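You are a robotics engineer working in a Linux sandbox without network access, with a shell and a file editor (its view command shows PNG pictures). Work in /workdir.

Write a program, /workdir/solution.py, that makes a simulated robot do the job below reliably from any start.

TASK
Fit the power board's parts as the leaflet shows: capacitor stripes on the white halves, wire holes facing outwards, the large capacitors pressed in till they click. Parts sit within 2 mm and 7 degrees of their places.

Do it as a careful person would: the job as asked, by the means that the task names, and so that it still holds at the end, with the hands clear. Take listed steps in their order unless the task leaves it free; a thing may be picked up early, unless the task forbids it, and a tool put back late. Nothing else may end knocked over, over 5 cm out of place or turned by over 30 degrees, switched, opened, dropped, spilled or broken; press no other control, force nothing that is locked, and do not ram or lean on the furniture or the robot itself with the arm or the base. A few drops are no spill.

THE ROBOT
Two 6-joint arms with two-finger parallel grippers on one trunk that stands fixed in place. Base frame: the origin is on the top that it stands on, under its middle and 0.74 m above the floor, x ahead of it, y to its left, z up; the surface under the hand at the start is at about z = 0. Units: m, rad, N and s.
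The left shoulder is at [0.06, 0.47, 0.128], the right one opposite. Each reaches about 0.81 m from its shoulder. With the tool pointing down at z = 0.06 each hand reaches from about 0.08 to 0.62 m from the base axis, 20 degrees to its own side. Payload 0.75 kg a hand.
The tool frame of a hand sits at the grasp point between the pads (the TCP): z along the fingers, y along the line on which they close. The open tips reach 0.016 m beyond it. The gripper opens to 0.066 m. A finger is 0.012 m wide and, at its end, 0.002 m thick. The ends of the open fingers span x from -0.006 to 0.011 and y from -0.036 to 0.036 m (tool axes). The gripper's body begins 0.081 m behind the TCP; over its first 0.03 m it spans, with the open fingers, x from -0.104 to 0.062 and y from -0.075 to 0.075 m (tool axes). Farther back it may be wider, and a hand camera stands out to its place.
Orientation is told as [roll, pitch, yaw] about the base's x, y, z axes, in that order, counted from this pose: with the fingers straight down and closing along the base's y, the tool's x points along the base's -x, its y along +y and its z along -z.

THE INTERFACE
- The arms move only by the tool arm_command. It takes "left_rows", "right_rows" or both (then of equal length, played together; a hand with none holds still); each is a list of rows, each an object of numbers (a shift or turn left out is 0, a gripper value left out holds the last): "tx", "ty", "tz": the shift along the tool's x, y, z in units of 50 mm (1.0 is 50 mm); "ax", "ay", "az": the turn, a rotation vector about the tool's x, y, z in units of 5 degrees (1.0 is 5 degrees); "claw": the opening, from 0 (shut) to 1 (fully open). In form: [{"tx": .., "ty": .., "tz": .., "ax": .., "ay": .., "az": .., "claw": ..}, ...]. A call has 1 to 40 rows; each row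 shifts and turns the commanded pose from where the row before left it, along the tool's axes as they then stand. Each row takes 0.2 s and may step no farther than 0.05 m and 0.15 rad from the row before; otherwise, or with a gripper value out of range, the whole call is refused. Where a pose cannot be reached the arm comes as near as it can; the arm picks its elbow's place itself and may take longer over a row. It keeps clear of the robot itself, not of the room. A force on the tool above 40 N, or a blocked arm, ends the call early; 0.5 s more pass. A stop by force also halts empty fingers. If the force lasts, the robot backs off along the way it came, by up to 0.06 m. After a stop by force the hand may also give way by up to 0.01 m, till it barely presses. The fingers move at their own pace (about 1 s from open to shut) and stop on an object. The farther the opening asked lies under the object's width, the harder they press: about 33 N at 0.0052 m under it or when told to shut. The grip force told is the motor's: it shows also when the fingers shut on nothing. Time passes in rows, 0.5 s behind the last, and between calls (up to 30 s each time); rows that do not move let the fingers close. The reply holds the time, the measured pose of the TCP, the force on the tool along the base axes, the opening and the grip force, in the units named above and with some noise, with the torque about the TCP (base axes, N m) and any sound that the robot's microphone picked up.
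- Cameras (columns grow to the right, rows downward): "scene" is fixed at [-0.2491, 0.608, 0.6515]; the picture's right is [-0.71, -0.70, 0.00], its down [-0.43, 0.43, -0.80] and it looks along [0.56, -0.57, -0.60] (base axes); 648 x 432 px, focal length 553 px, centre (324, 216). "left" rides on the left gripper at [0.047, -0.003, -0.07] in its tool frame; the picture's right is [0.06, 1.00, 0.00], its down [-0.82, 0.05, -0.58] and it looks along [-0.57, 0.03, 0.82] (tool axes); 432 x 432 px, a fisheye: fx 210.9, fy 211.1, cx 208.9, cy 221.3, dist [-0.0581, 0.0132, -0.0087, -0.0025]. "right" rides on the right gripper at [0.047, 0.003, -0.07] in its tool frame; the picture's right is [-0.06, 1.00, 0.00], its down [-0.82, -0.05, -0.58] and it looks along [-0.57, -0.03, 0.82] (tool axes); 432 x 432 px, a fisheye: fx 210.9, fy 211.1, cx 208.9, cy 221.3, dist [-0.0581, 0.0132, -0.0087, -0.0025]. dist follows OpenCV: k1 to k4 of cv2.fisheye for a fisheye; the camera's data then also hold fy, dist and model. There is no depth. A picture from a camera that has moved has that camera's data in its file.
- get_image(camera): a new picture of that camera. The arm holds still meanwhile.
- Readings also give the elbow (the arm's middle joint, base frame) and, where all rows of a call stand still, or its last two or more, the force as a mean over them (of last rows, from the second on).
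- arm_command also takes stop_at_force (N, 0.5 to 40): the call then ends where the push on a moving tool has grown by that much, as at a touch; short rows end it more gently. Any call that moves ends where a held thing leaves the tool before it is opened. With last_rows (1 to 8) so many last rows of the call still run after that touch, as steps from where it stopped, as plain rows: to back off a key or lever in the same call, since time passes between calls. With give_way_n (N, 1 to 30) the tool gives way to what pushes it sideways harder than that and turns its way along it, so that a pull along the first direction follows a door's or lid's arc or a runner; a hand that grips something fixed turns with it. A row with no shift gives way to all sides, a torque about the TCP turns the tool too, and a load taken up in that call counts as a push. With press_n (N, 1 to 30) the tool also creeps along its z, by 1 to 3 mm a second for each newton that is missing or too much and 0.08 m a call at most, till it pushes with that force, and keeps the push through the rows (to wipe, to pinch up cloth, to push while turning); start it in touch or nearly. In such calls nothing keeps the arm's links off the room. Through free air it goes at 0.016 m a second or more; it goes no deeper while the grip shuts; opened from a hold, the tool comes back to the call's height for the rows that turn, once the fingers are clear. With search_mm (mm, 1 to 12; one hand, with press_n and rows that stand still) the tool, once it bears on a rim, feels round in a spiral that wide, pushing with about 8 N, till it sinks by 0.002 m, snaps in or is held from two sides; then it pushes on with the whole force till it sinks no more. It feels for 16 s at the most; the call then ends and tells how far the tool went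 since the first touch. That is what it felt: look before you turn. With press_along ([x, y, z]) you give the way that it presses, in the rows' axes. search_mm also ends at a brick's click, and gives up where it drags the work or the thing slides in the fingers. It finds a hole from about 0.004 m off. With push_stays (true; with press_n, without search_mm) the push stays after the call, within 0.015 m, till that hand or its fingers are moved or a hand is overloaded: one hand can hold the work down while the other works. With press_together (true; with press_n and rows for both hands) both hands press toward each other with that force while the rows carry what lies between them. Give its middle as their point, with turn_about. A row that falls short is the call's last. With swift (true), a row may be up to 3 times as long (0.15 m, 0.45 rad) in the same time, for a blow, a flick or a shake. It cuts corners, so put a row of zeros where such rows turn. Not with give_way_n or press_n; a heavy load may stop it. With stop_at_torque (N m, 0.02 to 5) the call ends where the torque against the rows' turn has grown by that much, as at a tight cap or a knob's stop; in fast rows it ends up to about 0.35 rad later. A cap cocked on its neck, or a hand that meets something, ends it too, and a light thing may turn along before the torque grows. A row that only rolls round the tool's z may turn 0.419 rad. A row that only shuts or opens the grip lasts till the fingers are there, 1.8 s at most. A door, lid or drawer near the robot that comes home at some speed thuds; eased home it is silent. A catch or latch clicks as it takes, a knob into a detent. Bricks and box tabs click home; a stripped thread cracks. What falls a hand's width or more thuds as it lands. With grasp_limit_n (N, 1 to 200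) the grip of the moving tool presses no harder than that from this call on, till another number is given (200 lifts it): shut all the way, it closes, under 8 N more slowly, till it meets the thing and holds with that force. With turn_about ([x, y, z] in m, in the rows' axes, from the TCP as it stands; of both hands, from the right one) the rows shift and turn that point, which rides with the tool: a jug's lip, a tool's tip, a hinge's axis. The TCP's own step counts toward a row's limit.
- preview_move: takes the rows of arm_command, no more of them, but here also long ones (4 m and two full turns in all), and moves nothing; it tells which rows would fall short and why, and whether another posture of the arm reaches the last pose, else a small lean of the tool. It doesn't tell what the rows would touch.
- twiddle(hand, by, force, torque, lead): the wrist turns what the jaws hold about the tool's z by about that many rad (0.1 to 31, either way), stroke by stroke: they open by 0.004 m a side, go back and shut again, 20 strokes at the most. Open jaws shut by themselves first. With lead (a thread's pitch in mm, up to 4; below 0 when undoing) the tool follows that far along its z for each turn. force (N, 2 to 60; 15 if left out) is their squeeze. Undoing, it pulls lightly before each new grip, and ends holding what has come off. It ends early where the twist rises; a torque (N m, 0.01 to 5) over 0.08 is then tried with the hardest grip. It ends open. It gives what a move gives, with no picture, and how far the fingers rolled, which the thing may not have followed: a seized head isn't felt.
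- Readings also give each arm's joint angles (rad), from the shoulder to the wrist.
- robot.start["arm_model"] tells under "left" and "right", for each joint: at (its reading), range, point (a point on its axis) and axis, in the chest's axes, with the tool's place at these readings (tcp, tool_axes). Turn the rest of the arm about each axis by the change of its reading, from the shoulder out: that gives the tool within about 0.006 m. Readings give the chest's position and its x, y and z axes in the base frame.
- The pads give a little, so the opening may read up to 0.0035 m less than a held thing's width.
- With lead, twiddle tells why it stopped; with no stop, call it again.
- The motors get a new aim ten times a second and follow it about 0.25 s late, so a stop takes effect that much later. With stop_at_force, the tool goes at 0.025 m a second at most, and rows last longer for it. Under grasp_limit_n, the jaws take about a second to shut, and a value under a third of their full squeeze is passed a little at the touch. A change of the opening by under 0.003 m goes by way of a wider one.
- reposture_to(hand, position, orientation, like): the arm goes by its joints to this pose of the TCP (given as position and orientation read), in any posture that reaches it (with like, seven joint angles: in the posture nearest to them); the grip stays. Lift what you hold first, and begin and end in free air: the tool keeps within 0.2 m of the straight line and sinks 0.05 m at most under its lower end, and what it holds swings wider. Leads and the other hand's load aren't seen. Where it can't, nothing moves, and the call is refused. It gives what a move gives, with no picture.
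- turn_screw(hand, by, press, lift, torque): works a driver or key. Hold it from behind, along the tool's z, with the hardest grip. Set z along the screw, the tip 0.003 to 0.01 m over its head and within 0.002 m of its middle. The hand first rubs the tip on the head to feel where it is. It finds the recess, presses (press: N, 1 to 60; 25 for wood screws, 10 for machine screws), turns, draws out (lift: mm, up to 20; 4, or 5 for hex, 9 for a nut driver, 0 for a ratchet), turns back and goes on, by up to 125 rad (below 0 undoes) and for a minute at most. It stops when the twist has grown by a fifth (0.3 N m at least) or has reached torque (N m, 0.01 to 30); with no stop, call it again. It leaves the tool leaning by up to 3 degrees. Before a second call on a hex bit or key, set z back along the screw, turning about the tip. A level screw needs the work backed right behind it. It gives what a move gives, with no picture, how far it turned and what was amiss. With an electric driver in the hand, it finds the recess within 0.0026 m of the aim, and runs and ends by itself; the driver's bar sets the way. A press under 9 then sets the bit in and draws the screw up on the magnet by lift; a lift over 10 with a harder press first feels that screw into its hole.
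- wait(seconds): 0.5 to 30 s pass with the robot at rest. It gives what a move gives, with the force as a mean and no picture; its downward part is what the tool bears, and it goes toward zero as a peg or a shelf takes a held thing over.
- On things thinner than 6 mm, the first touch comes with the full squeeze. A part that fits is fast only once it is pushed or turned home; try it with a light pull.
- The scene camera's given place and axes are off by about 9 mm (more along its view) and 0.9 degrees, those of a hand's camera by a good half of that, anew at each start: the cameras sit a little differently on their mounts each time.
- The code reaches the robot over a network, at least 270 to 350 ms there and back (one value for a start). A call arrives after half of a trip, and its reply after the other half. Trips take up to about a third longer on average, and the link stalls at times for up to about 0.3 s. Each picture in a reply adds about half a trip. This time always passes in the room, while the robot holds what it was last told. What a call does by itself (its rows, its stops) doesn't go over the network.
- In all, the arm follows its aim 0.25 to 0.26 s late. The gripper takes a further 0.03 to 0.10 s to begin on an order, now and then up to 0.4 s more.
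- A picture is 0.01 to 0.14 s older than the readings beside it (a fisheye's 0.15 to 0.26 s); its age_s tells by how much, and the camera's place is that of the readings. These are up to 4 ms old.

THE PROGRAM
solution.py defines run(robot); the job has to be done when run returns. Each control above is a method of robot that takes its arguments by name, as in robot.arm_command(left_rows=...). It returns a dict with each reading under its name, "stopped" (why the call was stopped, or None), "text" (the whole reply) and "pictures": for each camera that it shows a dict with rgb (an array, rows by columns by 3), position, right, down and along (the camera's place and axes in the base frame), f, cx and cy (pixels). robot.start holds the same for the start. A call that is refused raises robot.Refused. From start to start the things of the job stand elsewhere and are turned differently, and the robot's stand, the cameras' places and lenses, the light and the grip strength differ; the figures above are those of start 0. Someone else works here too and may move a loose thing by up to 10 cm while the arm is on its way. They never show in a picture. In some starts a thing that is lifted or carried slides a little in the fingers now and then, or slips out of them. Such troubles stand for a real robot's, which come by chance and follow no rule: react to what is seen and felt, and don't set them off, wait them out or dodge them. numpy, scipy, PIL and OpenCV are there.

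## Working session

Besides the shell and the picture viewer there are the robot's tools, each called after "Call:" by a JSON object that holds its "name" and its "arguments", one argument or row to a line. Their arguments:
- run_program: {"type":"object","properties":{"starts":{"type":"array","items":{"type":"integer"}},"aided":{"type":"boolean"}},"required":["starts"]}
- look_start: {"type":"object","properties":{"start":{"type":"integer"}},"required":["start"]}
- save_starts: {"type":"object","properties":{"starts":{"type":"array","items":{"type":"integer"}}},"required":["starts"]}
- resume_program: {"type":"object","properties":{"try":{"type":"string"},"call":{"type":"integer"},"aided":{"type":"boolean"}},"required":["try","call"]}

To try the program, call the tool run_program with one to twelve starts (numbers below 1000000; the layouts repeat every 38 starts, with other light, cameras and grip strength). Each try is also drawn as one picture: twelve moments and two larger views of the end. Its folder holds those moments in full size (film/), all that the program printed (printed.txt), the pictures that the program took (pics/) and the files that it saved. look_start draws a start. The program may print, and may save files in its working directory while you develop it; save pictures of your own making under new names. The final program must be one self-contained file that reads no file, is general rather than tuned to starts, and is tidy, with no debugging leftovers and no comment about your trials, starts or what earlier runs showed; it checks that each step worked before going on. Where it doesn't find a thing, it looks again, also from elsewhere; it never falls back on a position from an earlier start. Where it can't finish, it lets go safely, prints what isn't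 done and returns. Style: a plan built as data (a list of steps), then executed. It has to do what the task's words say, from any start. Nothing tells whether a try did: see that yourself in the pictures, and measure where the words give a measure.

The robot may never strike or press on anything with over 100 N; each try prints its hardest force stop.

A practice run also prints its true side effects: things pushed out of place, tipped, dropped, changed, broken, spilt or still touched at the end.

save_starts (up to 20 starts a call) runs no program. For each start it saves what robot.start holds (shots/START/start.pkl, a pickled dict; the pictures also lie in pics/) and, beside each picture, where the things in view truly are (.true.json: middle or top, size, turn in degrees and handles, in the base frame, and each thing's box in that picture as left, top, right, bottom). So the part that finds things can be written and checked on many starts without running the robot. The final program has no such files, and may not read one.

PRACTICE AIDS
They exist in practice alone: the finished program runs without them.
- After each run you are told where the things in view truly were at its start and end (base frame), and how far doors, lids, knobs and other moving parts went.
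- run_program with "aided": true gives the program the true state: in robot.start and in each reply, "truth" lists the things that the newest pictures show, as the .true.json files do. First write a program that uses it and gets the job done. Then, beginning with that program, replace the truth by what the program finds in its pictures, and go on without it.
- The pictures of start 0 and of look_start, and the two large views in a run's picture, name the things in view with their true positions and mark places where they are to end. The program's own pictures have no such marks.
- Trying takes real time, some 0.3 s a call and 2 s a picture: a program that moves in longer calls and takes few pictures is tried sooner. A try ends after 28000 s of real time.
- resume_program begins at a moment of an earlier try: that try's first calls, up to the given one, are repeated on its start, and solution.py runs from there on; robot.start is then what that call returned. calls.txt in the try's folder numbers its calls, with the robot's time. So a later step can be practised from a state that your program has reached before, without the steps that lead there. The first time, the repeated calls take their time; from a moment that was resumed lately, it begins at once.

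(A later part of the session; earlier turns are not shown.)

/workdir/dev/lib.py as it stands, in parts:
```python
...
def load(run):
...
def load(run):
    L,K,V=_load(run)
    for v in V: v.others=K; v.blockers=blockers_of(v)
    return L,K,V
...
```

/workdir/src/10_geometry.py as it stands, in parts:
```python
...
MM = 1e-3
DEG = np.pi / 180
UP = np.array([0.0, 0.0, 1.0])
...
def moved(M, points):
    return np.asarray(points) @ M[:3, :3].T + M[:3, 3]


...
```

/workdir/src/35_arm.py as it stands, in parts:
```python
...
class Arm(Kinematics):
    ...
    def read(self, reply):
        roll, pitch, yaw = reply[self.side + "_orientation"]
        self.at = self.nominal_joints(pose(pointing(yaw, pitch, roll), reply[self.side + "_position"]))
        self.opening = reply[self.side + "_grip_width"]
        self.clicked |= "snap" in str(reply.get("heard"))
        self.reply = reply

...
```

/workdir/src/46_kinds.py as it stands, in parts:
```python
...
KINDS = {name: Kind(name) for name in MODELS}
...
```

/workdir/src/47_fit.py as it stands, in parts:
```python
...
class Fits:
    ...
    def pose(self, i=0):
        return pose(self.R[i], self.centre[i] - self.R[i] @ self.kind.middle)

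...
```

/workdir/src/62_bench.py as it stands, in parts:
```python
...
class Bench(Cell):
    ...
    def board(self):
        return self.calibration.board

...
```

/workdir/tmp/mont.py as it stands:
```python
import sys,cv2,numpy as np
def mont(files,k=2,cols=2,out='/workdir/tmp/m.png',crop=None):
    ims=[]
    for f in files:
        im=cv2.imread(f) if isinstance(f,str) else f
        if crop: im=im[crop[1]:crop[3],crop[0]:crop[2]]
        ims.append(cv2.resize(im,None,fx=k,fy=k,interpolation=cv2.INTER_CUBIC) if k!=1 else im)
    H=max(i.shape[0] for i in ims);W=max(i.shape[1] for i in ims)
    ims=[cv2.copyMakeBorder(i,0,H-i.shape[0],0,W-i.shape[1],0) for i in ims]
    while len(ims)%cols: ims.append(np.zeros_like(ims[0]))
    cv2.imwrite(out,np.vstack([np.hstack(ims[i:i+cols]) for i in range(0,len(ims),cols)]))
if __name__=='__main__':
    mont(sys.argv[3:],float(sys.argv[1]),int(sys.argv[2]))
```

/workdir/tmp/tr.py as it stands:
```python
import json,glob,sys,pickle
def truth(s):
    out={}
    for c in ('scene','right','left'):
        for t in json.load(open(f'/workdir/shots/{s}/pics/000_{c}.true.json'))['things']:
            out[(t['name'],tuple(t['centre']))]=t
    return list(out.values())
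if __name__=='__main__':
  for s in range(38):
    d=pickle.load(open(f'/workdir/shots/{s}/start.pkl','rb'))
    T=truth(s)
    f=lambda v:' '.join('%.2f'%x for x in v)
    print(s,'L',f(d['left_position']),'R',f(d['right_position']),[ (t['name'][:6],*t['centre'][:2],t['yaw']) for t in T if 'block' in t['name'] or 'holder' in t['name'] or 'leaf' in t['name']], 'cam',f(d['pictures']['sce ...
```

```bash
cd /workdir; sec(){ awk -v a=$2 -v b=$3 '$1>=a && $1<=b' runs/025_start$1/trace.txt | grep -v "board q" | cut -c1-${4:-140}; }; for s in 2 3 5 10 12; do echo "S$s"; grep -B7 "STOPPED.*held thing" runs/025_start$s/trace.txt | grep -v "board q\|spot\|seat\|==" | cut -c1-120; done
```

```text
S2
 388  closed l(105,0,h5) width 16.6/17.6
 390  route l(105,180,h5) r(0,90,h9) 4.7 cpu 0.4
 400  slide 0.8 share 0.56
 415  closed r(0,90,h9) width 16.6/17.6
 417  route r(1,180,h7) 0.0 cpu 0.0
 446  HEARD thud
 446  STOPPED right stopped in row 14 (right hand): the held thing left the tool; the commanded pose is now the measured
--
 556  PUT_DOWN buzzer
 575  examined buzzer 0.61 -> buzzer [  95. -101.    9.] t90 foot -0.3 0.61 true [  92. -104.    9.] t90
 575  route r(75,0,h9) l(180,90,h5) r(0,150,h9) 11.6 cpu 0.7
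 590  closed r(75,0,h9) width 16.6/17.6
 592  route r(75,180,h9) l(180,90,h5) r(0,150,h9) 10.6 cpu 0.4
 606  slide 8.0 share 0.27
 607  STOPPED right stopped in row 1 (right hand): the held thing left the tool; the commanded pose is now the measured 
--
1963  closed l(0,90,h11) width 34.4/34.2
1965  route l(0,90,h11) 0.0 cpu 0.0
1992  held 0.75 5482  [-0. -0.  0.] [ 0.1 -0.1  0. ] sway [-1.1 -0.8  0.3]
1992  route l(1,90,h11) 0.0 cpu 0.0
1992  insert tilt 1
1996   HEARD thud
1996   STOPPED left stopped in row 10 (left hand): the held thing left the tool; the commanded pose is now the measured 
S3
1333  examined power relay 0.44 -> power relay [170.  10.  18.] t0 foot -0.4 0.61 true [167.  10.  16.] t0
1333  route r(0,0,h12) 0.2 cpu 0.5
1348  closed r(0,0,h12) width 11.9/12.8
1350  route r(0,180,h12) 0.0 cpu 0.0
1376  STOPPED right stopped in row 15 (right hand): the held thing left the tool; the commanded pose is now the measured
--
1733  closed r(105,0,h4) width 34.3/34.8
1735  route r(105,0,h7) l(15,90,h23) 3.9 cpu 0.2
1746  slide 1.2 share 0.58
1756  closed l(15,90,h23) width 12.3/12.6
1759  route l(15,89,h23) 0.0 cpu 0.0
1766  HEARD thud
1766  STOPPED left stopped in row 11 (left hand): the held thing left the tool; the commanded pose is now the measured o
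S5
1702  examined power relay 0.46 -> power relay [369. 408.  18.] t1 foot -0.1 0.60 true [374. 405.  16.] t0
1702  route l(0,0,h12) 0.2 cpu 0.3
1716  closed l(0,0,h12) width 11.9/12.8
1718  route l(1,180,h13) 0.0 cpu 0.0
1736  HEARD thud
1736  STOPPED left stopped in row 9 (left hand): the held thing left the tool; the commanded pose is now the measured on
--
2111  closed r(105,0,h4) width 34.2/34.8
2113  route r(105,180,h4) l(15,90,h23) 3.5 cpu 0.2
2124  slide 1.0 share 0.63
2140  closed l(15,90,h23) width 12.5/12.6
2143  route l(15,90,h22) 0.0 cpu 0.0
2152  STOPPED left stopped in row 16 (left hand): the held thing left the tool; the commanded pose is now the measured o
S10
1012  closed l(90,0,h5) width 22.0/22.8
1013  route l(90,0,h5) r(0,90,h12) 4.4 cpu 0.2
1017  slide 0.3 share 0.72
1033  closed r(0,90,h12) width 11.5/11.6
1036  route r(1,90,h12) 0.0 cpu 0.0
1059  HEARD thud
1059  STOPPED right stopped in row 14 (right hand): the held thing left the tool; the commanded pose is now the measured
S12
 660  closed l(180,150,h5) width 16.5/17.6
 662  route l(180,0,h5) r(0,90,h9) 4.8 cpu 0.4
 673  slide 0.0 share 0.59
 684  closed r(0,90,h9) width 16.5/17.6
 688  route r(0,180,h8) 0.0 cpu 0.0
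 724  HEARD thud
 724  STOPPED right stopped in row 12 (right hand): the held thing left the tool; the commanded pose is now the measured
--
2034  held 0.47 804  [-0. -0.  1.] [ 0.1 -0.2  0.3] sway [-0.7 -1.4  0.4]
2034  route l(0,1,h8) 0.0 cpu 0.1
2034  insert tilt 0
2048   slide 1.8 share 0.38
2050  route l(0,1,h8) 0.0 cpu 0.0
2068  HEARD thud
2068  STOPPED left stopped in row 12 (left hand): the held thing left the tool; the commanded pose is now the measured o
```

```bash
cd /workdir; for s in 1 2 3 4 5 7 8 10 12 13; do echo "S$s" $(grep "slide" runs/025_start$s/trace.txt | awk '{printf "%s ", $3}'); done; for s in 2 5 10 12; do echo S$s; grep -B38 "TROUBLE the pins" runs/025_start$s/trace.txt | grep -v "board q\|bear" | awk '/held/{n=0} {a[n++]=$0} END{for(i=0;i<n;i++)print a[i]}' | sed 's/hover.*end/end/' | cut -c1-110 | awk '!/peck/ || c++<7'; grep -A14 "TROUBLE the pins" runs/025_start$s/trace.txt | grep "held\|peck\|seat\|moved" | cut -c1-150; done
```

```text
S1 0.3 0.2 0.0 0.0 0.2 0.0 0.3 0.3 0.3 0.0 0.0 0.3 0.8 0.8 0.5 0.3 0.5 0.3 0.7 0.0
S2 0.5 0.2 0.8 8.0 1.5 0.0 0.2 0.7 0.5 0.3 0.2 1.3 0.0 0.7 1.5 0.5 0.2 0.0 0.2 0.3 0.5 0.3 0.0 0.0 0.0 1.0 1.5 0.2 1.0 0.2 0.0 0.7
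S3 0.2 0.2 0.2 0.8 0.0 0.2 0.2 0.2 0.0 0.0 0.5 0.3 0.8 0.0 0.0 0.5 1.8 0.0 0.5 1.2 0.3 0.0 0.0 1.5 1.3 0.2 0.0 0.0
S4 0.5 0.0 0.3 0.0 0.5 0.0 0.2 0.5 0.3 0.0 0.0 0.0 0.0 0.3 0.3 0.2 0.0 0.0 2.2 0.0 0.3
S5 0.0 0.3 0.5 0.3 0.2 0.0 0.0 0.0 0.5 0.3 0.2 0.0 0.5 1.5 0.2 0.0 0.2 0.8 2.5 0.2 0.3 0.2 0.0 0.2 1.0 1.0 0.2 0.3 1.0 0.0 0.5 0.5 0.5 0.5 0.5
S7 0.8 0.3 0.3 0.5 0.0 0.5 0.5 0.0 1.0 0.3 0.0 0.5 0.2 0.7 0.3 0.0 0.0 0.5 0.3 0.8 0.3 0.0 2.5 0.0 1.2 3.2 0.3 0.2 1.3 0.2 1.3 0.0 1.3 0.3
S8 0.0 0.7 1.8 0.2 0.2 0.2 0.0 0.2 1.2 0.2 0.0 0.2 0.2 0.7 1.8 0.2 0.0 0.0 0.0 0.0 1.5 0.0 1.3 0.0 1.3 0.0 1.3 0.0
S10 0.5 0.5 0.3 1.5 0.2 0.8 0.0 0.3 1.5 0.3 0.5 0.0 0.0 0.2 0.2 0.3 0.8 2.0 1.5 0.2 0.3 0.3 0.2 0.8 0.5 0.2 0.8 0.0 0.5 0.3 0.0 0.0 0.3 0.0
S12 0.0 0.3 0.2 0.8 0.0 1.2 0.0 0.0 0.2 0.0 0.3 0.8 0.8 1.2 1.2 0.0 0.2 0.5 0.5 0.5 0.3 0.0 0.3 1.0 0.3 1.8 0.0 0.7 1.2 0.0 0.8 0.0 0.2 1.0 0.3 0.5 0.2
S13 0.2 0.0 0.2 0.0 0.3 0.8 0.0 0.8 0.3 0.3 0.5 0.2 1.2 0.3 0.2 0.3 0.2 0.8 0.7 0.3 0.0 0.3 0.0 0.2 0.2 0.0
S2
2243  held 0.54 2650  [-0.  0. -1.] [-0.1 -0.2 -4.2] sway [ 1.6 -4.1  2.3]
2243  route r(0,89,h18) 0.0 cpu 0.0
2243  insert tilt 0
2250   slide 0.5 share 0.51
2262   peck aim [0. 0.] end [-0.2 -0.3 -0.9] [-0.4 -0.4  0. ] F8
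2270   peck aim [0.3 0.5] end [-0.8 -0.4  0.3] [-0.7  0.1 -0.7] F5
2281   peck aim [0.8 0.3] end [ 0.  -0.5 -1.3] [-0.4 -0.1 -0.9] F12
2282   slide 0.3 share 0.46
2294   peck aim [0.8 0.3] end [-0.  -0.4 -0.3] [ 0.  -0.5 -0.9] F10
2305   peck aim [0.7 0.8] end [-0.3  0.2  0.2] [-0.4  2.1  5.1] F10
2314   peck aim [1.  0.5] end [0.3 0.2 0.5] [-0.5  1.6  5.2] F10
2315   slide 0.0 share 0.48
2327   peck aim [1.  0.3] end [ 0.5 -0.3  0.7] [-0.7 -0.1 -1.1] F9
2350   slide 0.0 share 0.47
2379  TROUBLE the pins of the heat sink did not find their holes ['fit', 'advance', 'insert']
2392  board moved [0. 0. 0.] [ 0.3 -0.6  0. ]
2425  held 0.53 2564 rival 2418 [-0.  2.  1.] [-0.3 -0.1  4.4] sway [0.8 1.3 0.8]
2440   peck aim [0. 0.] hover [0.1 0.2 0.4] [-0.3  0.1  2.1] end [-0.3 -0.4  0.2] [ 0.  -0.6 -5.6] F2
2450  seat heat sink 2 0.48 [-0.9  0.1  0.2] [ 0.4 -0.7 -0.4] true [1.8 0.3] z+0.2 yaw 0 tilt 0
S5
2829  held 0.65 2625 rival 2441 [ 0. -1.  2.] [-1.6  0.   2. ] sway [-0.2 -0.6 -0.3]
2829  route r(0,0,h16) 0.0 cpu 0.0
2829  insert tilt 0
2837   slide 0.5 share 0.55
2846   peck aim [0. 0.] end [0.5 0.  0. ] [0.1 0.6 1. ] F15
2858   peck aim [ 0.  -0.5] end [-0.5 -0.6  0. ] [0.1 0.7 0.9] F16
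2863   peck aim [-0.  -0.7] end [ 0.1 -0.2  0.9] [-0.6 -0.4  1.4] F15
2865   slide 0.5 share 0.48
2878   peck aim [ 0.8 -0.8] end [-0.4 -0.3 -0.1] [ 0.7 -1.1  0.3] F15
2886   peck aim [1.3 0.2] end [-0.3  0.  -0.4] [1.6 0.5 0.7] F16
2892   peck aim [-1.2  0.2] end [-0.3 -0.5  0.2] [-1.5  0.3  0.6] F15
2894   slide 0.5 share 0.48
2904   peck aim [-0.5 -1.2] end [-0.2 -0.7 -0. ] [-0.2 -1.   0.5] F15
2929   slide 0.5 share 0.49
2964  TROUBLE the pins of the large capacitor did not find their holes ['fit', 'advance', 'insert']
S10
2497  held 0.70 2764 rival 2481 [0. 0. 4.] [-1.9  0.6  0.4] sway [ 0.2 -1.6 -0.4]
2497  route r(1,0,h14) 0.0 cpu 0.0
2497  insert tilt 1
2509   slide 0.3 share 0.55
2517   peck aim [0. 0.] end [0.1 0.  1.2] [-0.5 -0.3  0.7] F13
2524   peck aim [0.5 0.2] end [-0.5 -0.   1.4] [-0.2 -0.5  1.4] F13
2536   peck aim [0.5 0.5] end [ 0.2 -0.2  0.8] [-1.  -0.4  0.2] F13
2537   slide 0.0 share 0.53
2543   peck aim [0.5 0.5] end [0.7 0.2 1.1] [-0.5 -0.3  0.2] F12
2554   peck aim [0.5 0.5] end [ 0.4 -0.9  0.6] [-0.3 -0.5  0.2] F16
2564   peck aim [0.5 0.8] end [-0.1 -0.1  0.4] [-0.3  0.1  0.2] F13
2565   slide 0.0 share 0.53
2574   peck aim [0.8 0.5] end [-0.1 -0.4  1.4] [ 0.4 -0.5  0.9] F12
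2590   slide 0.3 share 0.50
2623  TROUBLE the pins of the large capacitor did not find their holes ['fit', 'advance', 'insert']
2637  board moved [ 0.  0. -0.] [0.7 0.5 0. ]
2668  held 0.66 2298 rival 2091 [-0.  1.  8.] [0.  0.2 1.7] sway [ 0.8 -1.   0.1]
2681   peck aim [0. 0.] hover [0.3 0.3 0.2] [-1.   0.9  4.8] end [-0.2 -0.8  0.3] [ 0.7 -0.8 -5.1] F12
2694  seat large capacitor 2 0.49 [-0.3 -0.6  0.2] [-0.2 -0.3  0.7] true [2. 0.] z+1.1 yaw 0 tilt 1
S12
1591  held 0.63 1502  [-0.  1.  1.] [-0.9  0.   4.6] sway [ 0.7  1.  -0.6]
1591  route r(2,180,h23) 0.0 cpu 0.0
1591  insert tilt 2
1608   slide 0.5 share 0.49
1621   peck aim [-0.  0.] end [-0.1 -0.1  0.2] [ 0.6 -0.1 -0.5] F10
1629   peck aim [-0.5  0. ] end [-0.6 -0.3 -0.1] [ 0.2 -0.5 -0.6] F10
1641   peck aim [-0.5  0.5] end [-0.6  0.3  0.3] [-0.7  0.8 -0.6] F10
1642   slide 0.5 share 0.42
1651   peck aim [-0.8 -0.5] end [ 0.2 -0.  -0.2] [-0.6  1.9 -0.6] F9
1659   peck aim [-0.8 -0.8] end [-0.4  0.1  0.1] [-1.6 -1.9 -0.4] F12
1664   peck aim [-0.8 -0.5] end [-0.3  0.1 -0.2] [-0.8  0.1 -0.7] F11
1666   slide 0.3 share 0.44
1678   peck aim [1.  0.7] end [-0.5  0.3 -0.2] [ 0.8  1.3 -0.8] F12
1690   slide 0.0 share 0.43
1715  TROUBLE the pins of the small capacitor did not find their holes ['fit', 'advance', 'insert']
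1724  board moved [0. 0. 0.] [0.1 0.  0. ]
1762  held 0.59 1313  [0. 1. 1.] [ 0.2 -0.1 -0.9] sway [ 1.   1.4 -0.6]
1781   peck aim [ 0. -0.] hover [0.1 0.3 0. ] [-0.3 -0.1 -0. ] end [-0.1  0.3 -0. ] [ 0.2 -0.1 -3.2] F1
1800  seat small capacitor 2 0.48 [ 0.8 -0.3  0.3] [-0.3 -0.7  1.3] true [ 2. -0.] z+0.7 yaw -1 tilt 0
1808  seat small capacitor 4 0.52 [ 0.2 -0.1 -0.7] [-0.1 -0.8  0.6] true [ 2. -0.] z+0.7 yaw -1 tilt 0
```

```bash
cd /workdir/dev; cat k1.py; cat > h1.py <<'EOF'
from lib import *
# error of the believed pose of a held part over the board, beside the truth
for run in sys.argv[1:]:
    L,K,V=load(run); by={v.call:v for v in V}; board=L['extra']['board']; last=None; out=[]
    hol=[t for v in V for t in v.truth or [] if t['name']=='power board holder']; hc=np.array(hol[0]['centre'])
    for what,call,p in L['extra']['kept']:
        if what=='held': last=p; 
        if what=='slide' and last and last['kind']==p['kind']:
            c,P,B,centre,radius,slide,frame,*_=p['glimpses'][0]; v=by[c]
            if np.linalg.norm(centre-last['centre'][0])>1e-4: continue
            kind=KINDS[p['kind']]; M=frame@pose(last['R'][0],last['centre'][0]-last['R'][0]@kind.middle)
            if M[2,2]<0.99 or M[2,3]>0.075: continue
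            mid=moved(M,UP*(kind.size[2]-0.006)/2)
            t=min([t for t in v.truth if t['name']==p['kind']],key=lambda t:np.linalg.norm(np.array(t['centre'])-mid),default=None)
            if t is None: continue
            e=(np.array(t['centre'])-hc-[0,-0.002,0])-(mid-board[:3,3]+[0,0,0.008]); yaw=np.arctan2(M[1,0],M[0,0])/DEG
            out.append('%4.0f %-7s e %s yaw %.0f tilt %s'%(v.read['clock'],p['kind'][:7],(e/MM).round(1),(t['yaw']-yaw+90)%180-90,t['tilt']))
    print(run); print('\n'.join(out))
EOF
python h1.py 025_start5 025_start10 025_start12 | grep "start\|large\|small\|heat"
```

```text
from lib import *
run,what=sys.argv[1:3]; times=[float(t) for t in sys.argv[3:]]
L,K,V,items=kept(run); ims=[]
for t in times:
    w,c,kind,make=min((it for it in items if it[0]==what),key=lambda it:abs(it[1]-t)); f=make(); print(w,c,kind,f.share[:2],f.score[:3],f.centre[0]/MM); explain(f)
    row=[fit(overlay(f,n),300) for n in range(len(f.glimpses))]; ims+=row
sheet(ims,len(row) if len(row)>1 else 4)
025_start5
1433 small c e [ 0.2 -0.3 -1.1] yaw 1 tilt 0
1537 small c e [-1.  -0.6 -3.4] yaw -2 tilt 3
1581 small c e [-0.2 -0.5  0. ] yaw 0 tilt 0
2316 heat si e [-0.  -0.5  0.4] yaw -0 tilt 1
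2471 large c e [ 0.3 -0.2 -1.1] yaw -0 tilt 0
2837 large c e [-0.1  0.4 -0.1] yaw -10 tilt 0
2865 large c e [-0.6 -0.4  0.3] yaw -11 tilt 0
2894 large c e [-0.2  0.6  0.6] yaw -10 tilt 1
2929 large c e [0.1 0.5 0.6] yaw -11 tilt 1
025_start10
1449 small c e [ 0.2  0.1 -1.3] yaw -2 tilt 0
1560 small c e [ 0.9  0.4 -1.4] yaw -2 tilt 1
2258 heat si e [-0.4  0.2  0.1] yaw -1 tilt 1
2378 large c e [ 0.1 -1.1  0.2] yaw 0 tilt 1
2509 large c e [-0.3  0.4 -0.3] yaw -0 tilt 0
2537 large c e [ 0.4  0.3 -0.3] yaw -8 tilt 1
2565 large c e [ 0.3  0.2 -0.1] yaw -8 tilt 1
2590 large c e [ 0.5 -0.  -0.6] yaw -8 tilt 1
2674 large c e [ 0.   0.6 -0.4] yaw -0 tilt 0
025_start12
1608 small c e [-0.7 -0.6  0.6] yaw -20 tilt 1
1642 small c e [-0.6 -0.3  1.2] yaw -20 tilt 1
1666 small c e [-0.6 -0.3  1.1] yaw -20 tilt 0
1690 small c e [-0.8 -0.7  1.2] yaw -20 tilt 0
1769 small c e [-0.3 -0.1  1.1] yaw -1 tilt 0
1927 small c e [-1.  -0.2 -0.5] yaw 0 tilt 1
2770 heat si e [-0.9 -0.7  0.8] yaw 1 tilt 0
2882 large c e [-0.1  0.   0.3] yaw 1 tilt 1
```

```bash
cd /workdir; ls src dev; wc -l src/*
```

```text
dev:
b1.py
b2.py
base.py
cam.py
cols.py
d1.py
dims.py
dry.py
dry2.py
e1.py
e2.py
e3.py
e4.py
e5.py
e6.py
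e7.py
e8.py
e9.py
ed.py
f1.py
f2.py
g0.py
g1.py
g2.py
g3.py
g4.py
g5.py
g6.py
h1.py
h2.py
hooks.py
j1.py
j2.py
j3.py
k1.py
k2.py
k3.py
k4.py
k5.py
k6.py
k7.py
kin.py
lib.py
m1.py
m2.py
m3.py
m4.py
m5.py
m6.py
mk.sh
p1.py
p2.py
p3.py
p4.py
p5.py
p6.py
p7.py
pre.py
rec.py
s1.py
s2.py
s3.py
s4.py
s5.py
sv.py
sv2.py
sv3.py
sv4.py
sv5.py
sv6.py
sv7.py
sv8.py
t.py
t1.py
t2.py
t3.py
t4.py
t5.py
t6.py
t7.py
t8.py
t9.py
u1.py
u2.py
u3.py
v1.py
v2.py
v3.py
v4.py
v5.py
v6.py
v7.py
v8.py
w1.py
w10.py
w2.py
w3.py
w4.py
w5.py
w6.py
w7.py
w8.py
w9.py
x1.py
x2.py
x3.py
xh.py

src:
10_geometry.py
15_solids.py
20_view.py
30_kinematics.py
35_arm.py
37_travel.py
40_board.py
41_pattern.py
45_models.py
46_kinds.py
47_fit.py
50_survey.py
60_cell.py
62_bench.py
65_grasps.py
70_handling.py
72_blocks.py
75_fitting.py
80_job.py
   100 src/10_geometry.py
    90 src/15_solids.py
   114 src/20_view.py
   118 src/30_kinematics.py
   184 src/35_arm.py
    55 src/37_travel.py
   189 src/40_board.py
    46 src/41_pattern.py
   230 src/45_models.py
    66 src/46_kinds.py
   270 src/47_fit.py
   210 src/50_survey.py
   117 src/60_cell.py
   193 src/62_bench.py
   169 src/65_grasps.py
   230 src/70_handling.py
   133 src/72_blocks.py
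   150 src/75_fitting.py
   128 src/80_job.py
  2792 total
```

```bash
cd /workdir/src; cat 00* 10_* 15_* 20_* 30_* 2>/dev/null
```

```text
import itertools
from collections import Counter
from collections.abc import Callable
from contextlib import suppress
from dataclasses import dataclass
from functools import cached_property, lru_cache

import cv2
import numpy as np
from scipy.optimize import least_squares
from scipy.sparse import csr_array
from scipy.spatial import cKDTree

MM = 1e-3
DEG = np.pi / 180
UP = np.array([0.0, 0.0, 1.0])


# ---------------------------------------------------------------- geometry

def rx(a):
    c, s = np.cos(a), np.sin(a)
    return np.array([[1, 0, 0], [0, c, -s], [0, s, c]])


def ry(a):
    c, s = np.cos(a), np.sin(a)
    return np.array([[c, 0, s], [0, 1, 0], [-s, 0, c]])


def rz(a):
    c, s = np.cos(a), np.sin(a)
    return np.array([[c, -s, 0], [s, c, 0], [0, 0, 1]])


def turn(vector):
    """The rotation matrix of a rotation vector."""
    return cv2.Rodrigues(np.array(vector, float))[0]


def rotvec(R):
    """The rotation vector of a rotation matrix."""
    v = np.array([R[2, 1] - R[1, 2], R[0, 2] - R[2, 0], R[1, 0] - R[0, 1]]) / 2
    s, c = np.linalg.norm(v), (np.trace(R) - 1) / 2
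    if s > 1e-6:
        return v * (np.arctan2(s, c) / s)
    return v if c > 0 else cv2.Rodrigues(np.array(R, float))[0].ravel()


def pose(R=None, p=(0, 0, 0)):
    M = np.eye(4)
    if R is not None:
        M[:3, :3] = R
    M[:3, 3] = p
    return M


def shift(x=0.0, y=0.0, z=0.0):
    return pose(None, (x, y, z))


def inverse(M):
    return pose(M[:3, :3].T, -M[:3, :3].T @ M[:3, 3])


def from_twist(x):
    """The pose of six numbers: a rotation vector and a shift."""
    return pose(turn(x[:3]), x[3:6])


def to_twist(M):
    return np.concatenate([rotvec(M[:3, :3]), M[:3, 3]])


def moved(M, points):
    return np.asarray(points) @ M[:3, :3].T + M[:3, 3]


def unit(v):
    return v / np.maximum(np.linalg.norm(v, axis=-1, keepdims=True), 1e-12)


def blend(A, B, t):
    """The pose at the share t of the straight way from A to B."""
    R = A[:3, :3] @ turn(t * rotvec(A[:3, :3].T @ B[:3, :3]))
    return pose(R, A[:3, 3] * (1 - t) + B[:3, 3] * t)


def apart(A, B):
    """Distance and angle between two poses."""
    return np.linalg.norm(A[:3, 3] - B[:3, 3]), np.linalg.norm(rotvec(A[:3, :3].T @ B[:3, :3]))


DOWN = np.diag([-1.0, 1.0, -1.0])


def pointing(yaw=0.0, pitch=0.0, roll=0.0):
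    """A tool orientation, counted from the fingers pointing straight down."""
    return rz(yaw) @ ry(pitch) @ rx(roll) @ DOWN


# ---------------------------------------------------------------- solids

class Solids:
    """Convex bodies, each given by its corners and its faces' outward normals."""

    FAR = 0.06

    def __init__(self, corners=np.zeros((0, 16, 3)), normals=np.zeros((0, 10, 3))):
        self.corners, self.normals = corners, normals

    def __add__(self, other):
        return Solids(np.concatenate([self.corners, other.corners]), np.concatenate([self.normals, other.normals]))

    def __getitem__(self, index):
        return Solids(self.corners[index], self.normals[index])

    def at(self, M):
        return Solids(moved(M, self.corners), self.normals @ M[:3, :3].T)

    @cached_property
    def bounds(self):
        return self.corners.min(1), self.corners.max(1)

    @cached_property
    def offsets(self):
        return (self.normals @ self.corners.transpose(0, 2, 1)).max(2)

    def gap(self, other):
        """The least room between these bodies and those, never overrated; below 0 they overlap."""
        (low, high), (other_low, other_high) = self.bounds, other.bounds
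        room = np.maximum(low[:, None] - other_high, other_low - high[:, None]).max(2)
        i, j = np.nonzero(room < self.FAR)
        if not len(i):
            return self.FAR
        room = room[i, j]
        for a, m, b, n in ((self, i, other, j), (other, j, self, i)):
            beyond = (a.normals[m] @ b.corners[n].transpose(0, 2, 1)).min(2) - a.offsets[m]
            room = np.maximum(room, beyond.max(1))
        return min(room.min(), self.FAR)

    def in_cone(self, eye, along, slope):
        """Those of the bodies that may show in a cone of sight."""
        low, high = self.bounds
        way, radius = (low + high) / 2 - eye, np.linalg.norm(high - low, axis=1) / 2
        ahead = way @ along
        return self[np.linalg.norm(way - ahead[:, None] * along, axis=1) < ahead * slope + radius * np.hypot(1, slope)]

    def first_hit(self, eye, directions):
        """How far rays from the eye go till they meet a body."""
        first = np.full(len(directions), np.inf)
        for normals, offsets in zip(self.normals, self.offsets):
            slope = normals @ directions.T
            ahead = (offsets - normals @ eye)[:, None] / np.where(abs(slope) < 1e-9, 1e-9, slope)
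            enter, leave = np.where(slope <= -1e-9, ahead, 0).max(0), np.where(slope > -1e-9, ahead, np.inf).min(0)
            first = np.where(enter < leave, np.minimum(enter, first), first)
        return first


def prism(bottom, top):
    """The body between two polygons of four or eight corners (mm)."""
    bottom, top = np.array(bottom) * MM, np.array(top) * MM
    corners = np.vstack([bottom, top])
    sides = np.cross(np.roll(top, 1, 0) - bottom, np.roll(bottom, 1, 0) - top)
    ends = [np.cross(p[len(p) // 2] - p[0], p[-1] - p[1]) for p in (bottom, top)]
    normals = unit(np.vstack([sides, *ends]))
    on_faces = np.vstack([(bottom + top) / 2, bottom.mean(0), top.mean(0)])
    normals *= np.sign(((on_faces - corners.mean(0)) * normals).sum(1))[:, None]
    return Solids(np.resize(corners, (1, 16, 3)), np.resize(normals, (1, 10, 3)))


def rectangle(x, y, z):
    return [(x[0], y[0], z), (x[1], y[0], z), (x[1], y[1], z), (x[0], y[1], z)]


def box(x, y, z):
    """A box from its spans in mm."""
    return prism(rectangle(x, y, z[0]), rectangle(x, y, z[1]))


def column(radius, z):
    """An eight-sided body round a cylinder on the z axis (mm)."""
    angles = (np.arange(8) + 0.5) * np.pi / 4
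    ring = np.c_[np.cos(angles), np.sin(angles), 0 * angles] * radius * 1.05
    return prism(ring + UP * z[0], ring + UP * z[1])


def together(solids):
    return sum(solids, Solids())


# ---------------------------------------------------------------- pictures

def tints(rgb, grey):
    """Log brightness, log red/green and log blue/green beside the table's grey."""
    red, green, blue = np.moveaxis(np.log((rgb + np.float32(10)) / (grey + 10).astype(np.float32)), -1, 0)
    return np.stack([(red + green + blue) / 3, red - green, blue - green], -1)


def table_grey(rgb, usual=None):
    """The colour of the bare table in a picture. Without the camera's usual one, the table must fill much of it."""
    pixels = rgb[::5, ::5].reshape(-1, 3).astype(float)
    usual = np.median(pixels[pixels[:, 1] > 70], 0) if usual is None else usual
    plain = (abs(tints(pixels, usual)) < (0.35, 0.07, 0.07)).all(1)
    return np.median(pixels[plain], 0) if plain.sum() > 200 else usual


class View:
    """A picture with its lens and its camera's pose."""

    WIDEST = 1.35
    CIRCLE = 205

    def __init__(self, data, grey=None):
        self.rgb = np.asarray(data["rgb"], np.uint8)
        self.grey = table_grey(self.rgb, grey)
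        self.focal = np.array([data["f"], data.get("fy", data["f"])])
        self.centre = np.array([data["cx"], data["cy"]])
        self.dist = np.array(data["dist"]) if data.get("model") == "fisheye" else None
        u, _, v = np.linalg.svd(np.array([data["right"], data["down"], data["along"]]).T)
        self.told = pose(u @ v, data["position"])
        self.pose = self.told
        self.arm = None
        self.joints = None
        self.blockers, self.clear = Solids(), None

    def _bent(self, t):
        u, k = t * t, self.dist
        return t * (1 + u * (k[0] + u * (k[1] + u * (k[2] + u * k[3]))))

    def pixels(self, points, camera=None):
        camera = self.pose if camera is None else camera
        X = (points - camera[:3, 3]) @ camera[:3, :3]
        if self.dist is None:
            return X[..., :2] / np.maximum(X[..., 2:], 1e-6) * self.focal + self.centre
        r = np.maximum(np.hypot(X[..., 0], X[..., 1]), 1e-12)
        bent = self._bent(np.minimum(np.arctan2(r, X[..., 2]), self.WIDEST))
        return X[..., :2] * (bent / r)[..., None] * self.focal + self.centre

    def rays(self, uv, camera=None):
        camera = self.pose if camera is None else camera
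        m = (np.asarray(uv, float) - self.centre) / self.focal
        r = np.maximum(np.hypot(m[..., 0], m[..., 1]), 1e-12)
        if self.dist is None:
            t = np.arctan(r)
        else:
            table = np.linspace(0, self.WIDEST, 400)
            t = np.interp(r, self._bent(table), table)
        local = np.concatenate([m * (np.sin(t) / r)[..., None], np.cos(t)[..., None]], -1)
        return local @ camera[:3, :3].T

    def shows(self, uv):
        """Whether these pixels lie in the picture and inside the lens' circle."""
        inside = ((uv > 2) & (uv < np.array(self.rgb.shape[1::-1]) - 3)).all(-1)
        return inside if self.dist is None else inside & (np.linalg.norm(uv - self.centre, axis=-1) < self.CIRCLE)

    def block(self, solids):
        """Adds things that block the sight."""
        self.blockers, self.clear = self.blockers + solids, None

    def worth(self, points):
        """How good this picture is for points on the table: best from near by and from above, and unblocked."""
        if self.clear is None:
            uv = np.stack(np.meshgrid(*(np.arange(0, n, 4) + 1.5 for n in self.rgb.shape[1::-1])), -1)
            tall = self.blockers[self.blockers.bounds[1][:, 2] > 0.035]
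            free = np.isinf(tall.first_hit(self.pose[:3, 3], self.rays(uv).reshape(-1, 3))).reshape(uv.shape[:2])
            self.clear = cv2.erode((free & self.shows(uv)).astype(np.float32), np.ones((5, 5)))
        way = points - self.pose[:3, 3]
        squared = (way * way).sum(-1)
        return sample(self.clear, (self.pixels(points) - 1.5) / 4) * way[..., 2] ** 4 / squared ** 3 * (squared < 0.42 ** 2)

    def flat(self, plane, reach, scale, blockers=Solids()):
        """A rectangle of a plane, redrawn at so many pixels to a millimetre: its colours, and where it is in sight."""
        xs, ys = (np.arange(-round(r * scale), round(r * scale) + 1) / scale for r in reach)
        points = moved(plane, np.stack(np.broadcast_arrays(xs, ys[:, None], 0.0), -1) * MM)
        uv, step = self.pixels(points), max(1, round(2 * scale))
        ways = points[::step, ::step] - self.pose[:3, 3]
        depth = (self.blockers + blockers).first_hit(self.pose[:3, 3], unit(ways).reshape(-1, 3)).reshape(ways.shape[:2])
        free = cv2.erode(np.float32(depth > np.linalg.norm(ways, axis=-1) - 0.003), np.ones((3, 3)))
        free = cv2.resize(free, uv.shape[1::-1], interpolation=cv2.INTER_NEAREST) * self.shows(uv)
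        return sample(self.rgb.astype(np.float32), uv) / self.grey.astype(np.float32), free


def detail(values, seen):
    """The fine pattern of a picture that is only partly in sight."""
    fine, coarse = (cv2.GaussianBlur(values * seen, (0, 0), blur) / (cv2.GaussianBlur(seen, (0, 0), blur) + 1e-4)
                    for blur in (1.2, 5))
    return (fine - coarse) * (seen > 0)


def agreement(a, b):
    """How alike two patterns are, up to 1."""
    return (a * b).sum() / np.sqrt((a * a).sum() * (b * b).sum() + 1e-12)


def sample(image, uv):
    """The image's values at an array of pixel places."""
    flat = np.asarray(uv, np.float32).reshape(-1, 2)
    n = len(flat)
    grid = np.zeros((max(1, -(-n // 1024)) * 1024, 2), np.float32)
    grid[:n] = flat
    values = cv2.remap(image, grid.reshape(-1, 1024, 2), None, cv2.INTER_LINEAR)
    return values.reshape((-1,) + image.shape[2:])[:n].reshape(uv.shape[:-1] + image.shape[2:])


# ---------------------------------------------------------------- kinematics

SIDE = {"left": 1.0, "right": -1.0}
ELBOW_OFFSET, UPPER_ARM, FOREARM, HAND = 0.05955, 0.3, 0.3, 0.19974
STRETCHED = 0.3
JOINT_LOW = np.array([-3.054, -1.815, 0.035, -3.054, -1.833, -3.054])
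JOINT_HIGH = np.array([3.054, 1.222, 3.107, 3.054, 2.199, 3.054])
EASY_LOW = np.array([-1.5, -1.2, 0.42, -2.6, 0.25, -2.96])
EASY_HIGH = np.array([2.2, 1.17, 3.0, 2.6, 2.13, 2.96])

# A finger's cross sections from its tip back: z, span in x and span in y from its pad (mm).
FINGER = [(16, (0, 10), (0, 2)), (0, (-6, 12), (0.5, 7.5)), (-35, (-22, 17), (2, 20)),
          (-52, (-30, 30), (3, 25)), (-80, (-27, 27), (3, 25))]
PALM = (box((-34, 34), (-75, 75), (-112, -77)) + box((30, 62), (-15, 15), (-118, -64))
        + box((-112, -30), (-24, 24), (-142, -86)) + column(42, (-225, -110)))
FOREARM_BODY = column(36, (-35, 310))
UPPER_ARM_BODY = box((-30, 30), (-35, 35), (0, 270)) + box((-30, 100), (-48, 48), (255, 335))
BASE_BODY = column(100, (-128, -112)) + column(68, (-112, 30)) + box((-200, -60), (-50, 50), (-128, -80))
BASE_GUARD = column(112, (-128, -92)) + column(95, (-92, -45)) + column(80, (-45, 40))
FINGER_BODY = together(prism(rectangle(x0, y0, z0), rectangle(x1, y1, z1))
                       for (z0, x0, y0), (z1, x1, y1) in zip(FINGER, FINGER[1:]))
PAD = np.array([0.004, 0.0, 0.009])


def fingers(opening):
    one = FINGER_BODY.at(shift(y=opening / 2))
    return one + one.at(np.diag([1.0, -1, 1, 1]))


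def hand(opening):
    return fingers(opening) + PALM


class Kinematics:
    """One arm's joints and tool, as its motors tell them and as they truly lie."""

    SPREAD = np.repeat([0.02, 0.003, 0.04, 0.04, 0.012, 0.005, 0.004], 3)

    def __init__(self, side, start):
        self.side, self.sign = side, -SIDE[side]
        model = start["arm_model"][side]
        chest = np.array(start["chest position"])
        self.shoulder = chest + model["point"][1]
        self.base, self.guard = BASE_BODY.at(shift(*self.shoulder)), BASE_GUARD.at(shift(*self.shoulder))
        tool = self.nominal(np.array(model["at"])[[0, 1, 3, 4, 5, 6]])
        view = View(start["pictures"][side])
        self.told_mount, self.grey = inverse(tool) @ view.told, view.grey
        self.set_errors(np.zeros(len(self.SPREAD)))

    def set_errors(self, x):
        """Takes the errors of the stand (6), the joints (6), the camera's mount (6) and sag (3)."""
        self.errors = x
        self.stand = shift(*self.shoulder) @ from_twist(x[:6]) @ shift(*-self.shoulder)
        self.mount = self.told_mount @ from_twist(x[12:18])

    def chain(self, q):
        """The nominal poses of the tool, the forearm and the upper arm."""
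        upper = rz(self.sign * q[0]) @ ry(q[1])
        elbow = self.shoulder + upper @ [ELBOW_OFFSET, 0, UPPER_ARM]
        fore = upper @ ry(q[2])
        wrist = elbow + fore[:, 2] * FOREARM
        R = fore @ rz(self.sign * q[3]) @ ry(q[4]) @ rz(self.sign * q[5])
        return pose(R, wrist + R[:, 2] * HAND), pose(fore, elbow), pose(upper, self.shoulder)

    def nominal(self, q):
        return self.chain(q)[0]

    def nominal_joints(self, tool):
        """The joints for a nominal tool pose. Beyond the arm's length they stretch it towards that pose."""
        w = tool[:3, 3] - tool[:3, 2] * HAND - self.shoulder
        upper, bend = np.hypot(ELBOW_OFFSET, UPPER_ARM), np.arctan2(ELBOW_OFFSET, UPPER_ARM)
        c = np.clip((w @ w - upper ** 2 - FOREARM ** 2) / (2 * upper * FOREARM), -1, 1)
        waist, elbow = np.arctan2(w[1], w[0]), np.arccos(c)
        lift = np.arctan2(np.hypot(w[0], w[1]), w[2])
        lift -= np.arctan2(FOREARM * np.sin(elbow), upper + FOREARM * c)
        X = (rz(waist) @ ry(lift + elbow)).T @ tool[:3, :3]
        return np.array([self.sign * waist, lift - bend, elbow + bend,
                         self.sign * np.arctan2(X[1, 2], X[0, 2]),
                         np.arccos(np.clip(X[2, 2], -1, 1)),
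                         self.sign * np.arctan2(X[2, 1], -X[2, 0])])

    @staticmethod
    def load(q):
        """The moments of the arm's weight on its joints, roughly."""
        fore = q[1] + q[2]
        wrist = np.sin(fore) * np.cos(q[4]) + np.cos(fore) * np.sin(q[4]) * np.cos(q[3])
        return np.array([0, np.sin(q[1] + 0.2) + 0.6 * np.sin(fore), np.sin(fore), 0, wrist, 0])

    def joint_errors(self, q):
        """How far the links lie from the motors' angles."""
        return self.errors[6:12] + np.repeat(self.errors[18:21], 2) * self.load(q)

    def tool(self, q):
        return self.stand @ self.nominal(q + self.joint_errors(q))

    def camera(self, q):
        return self.tool(q) @ self.mount

    def joints(self, tool):
        """The motors' angles that bring the tool truly to this pose, or None."""
        q = self.nominal_joints(inverse(self.stand) @ tool)
        if q[2] < STRETCHED:
            return None
        q = q - self.joint_errors(q - self.errors[6:12])
        q[5] = (q[5] + np.pi) % (2 * np.pi) - np.pi
        return q

    def reach(self, tool):
        """Like joints, but only well within the joints' ranges and clear of straight postures."""
        q = self.joints(tool)
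        return q if q is not None and np.all(q > EASY_LOW) and np.all(q < EASY_HIGH) else None

    def bodies(self, q, carried):
        """What the tool carries, with the forearm, and apart from them the upper arm."""
        tool, fore, upper = (self.stand @ M for M in self.chain(q + self.joint_errors(q)))
        return carried.at(tool) + FOREARM_BODY.at(fore), UPPER_ARM_BODY.at(upper)
```

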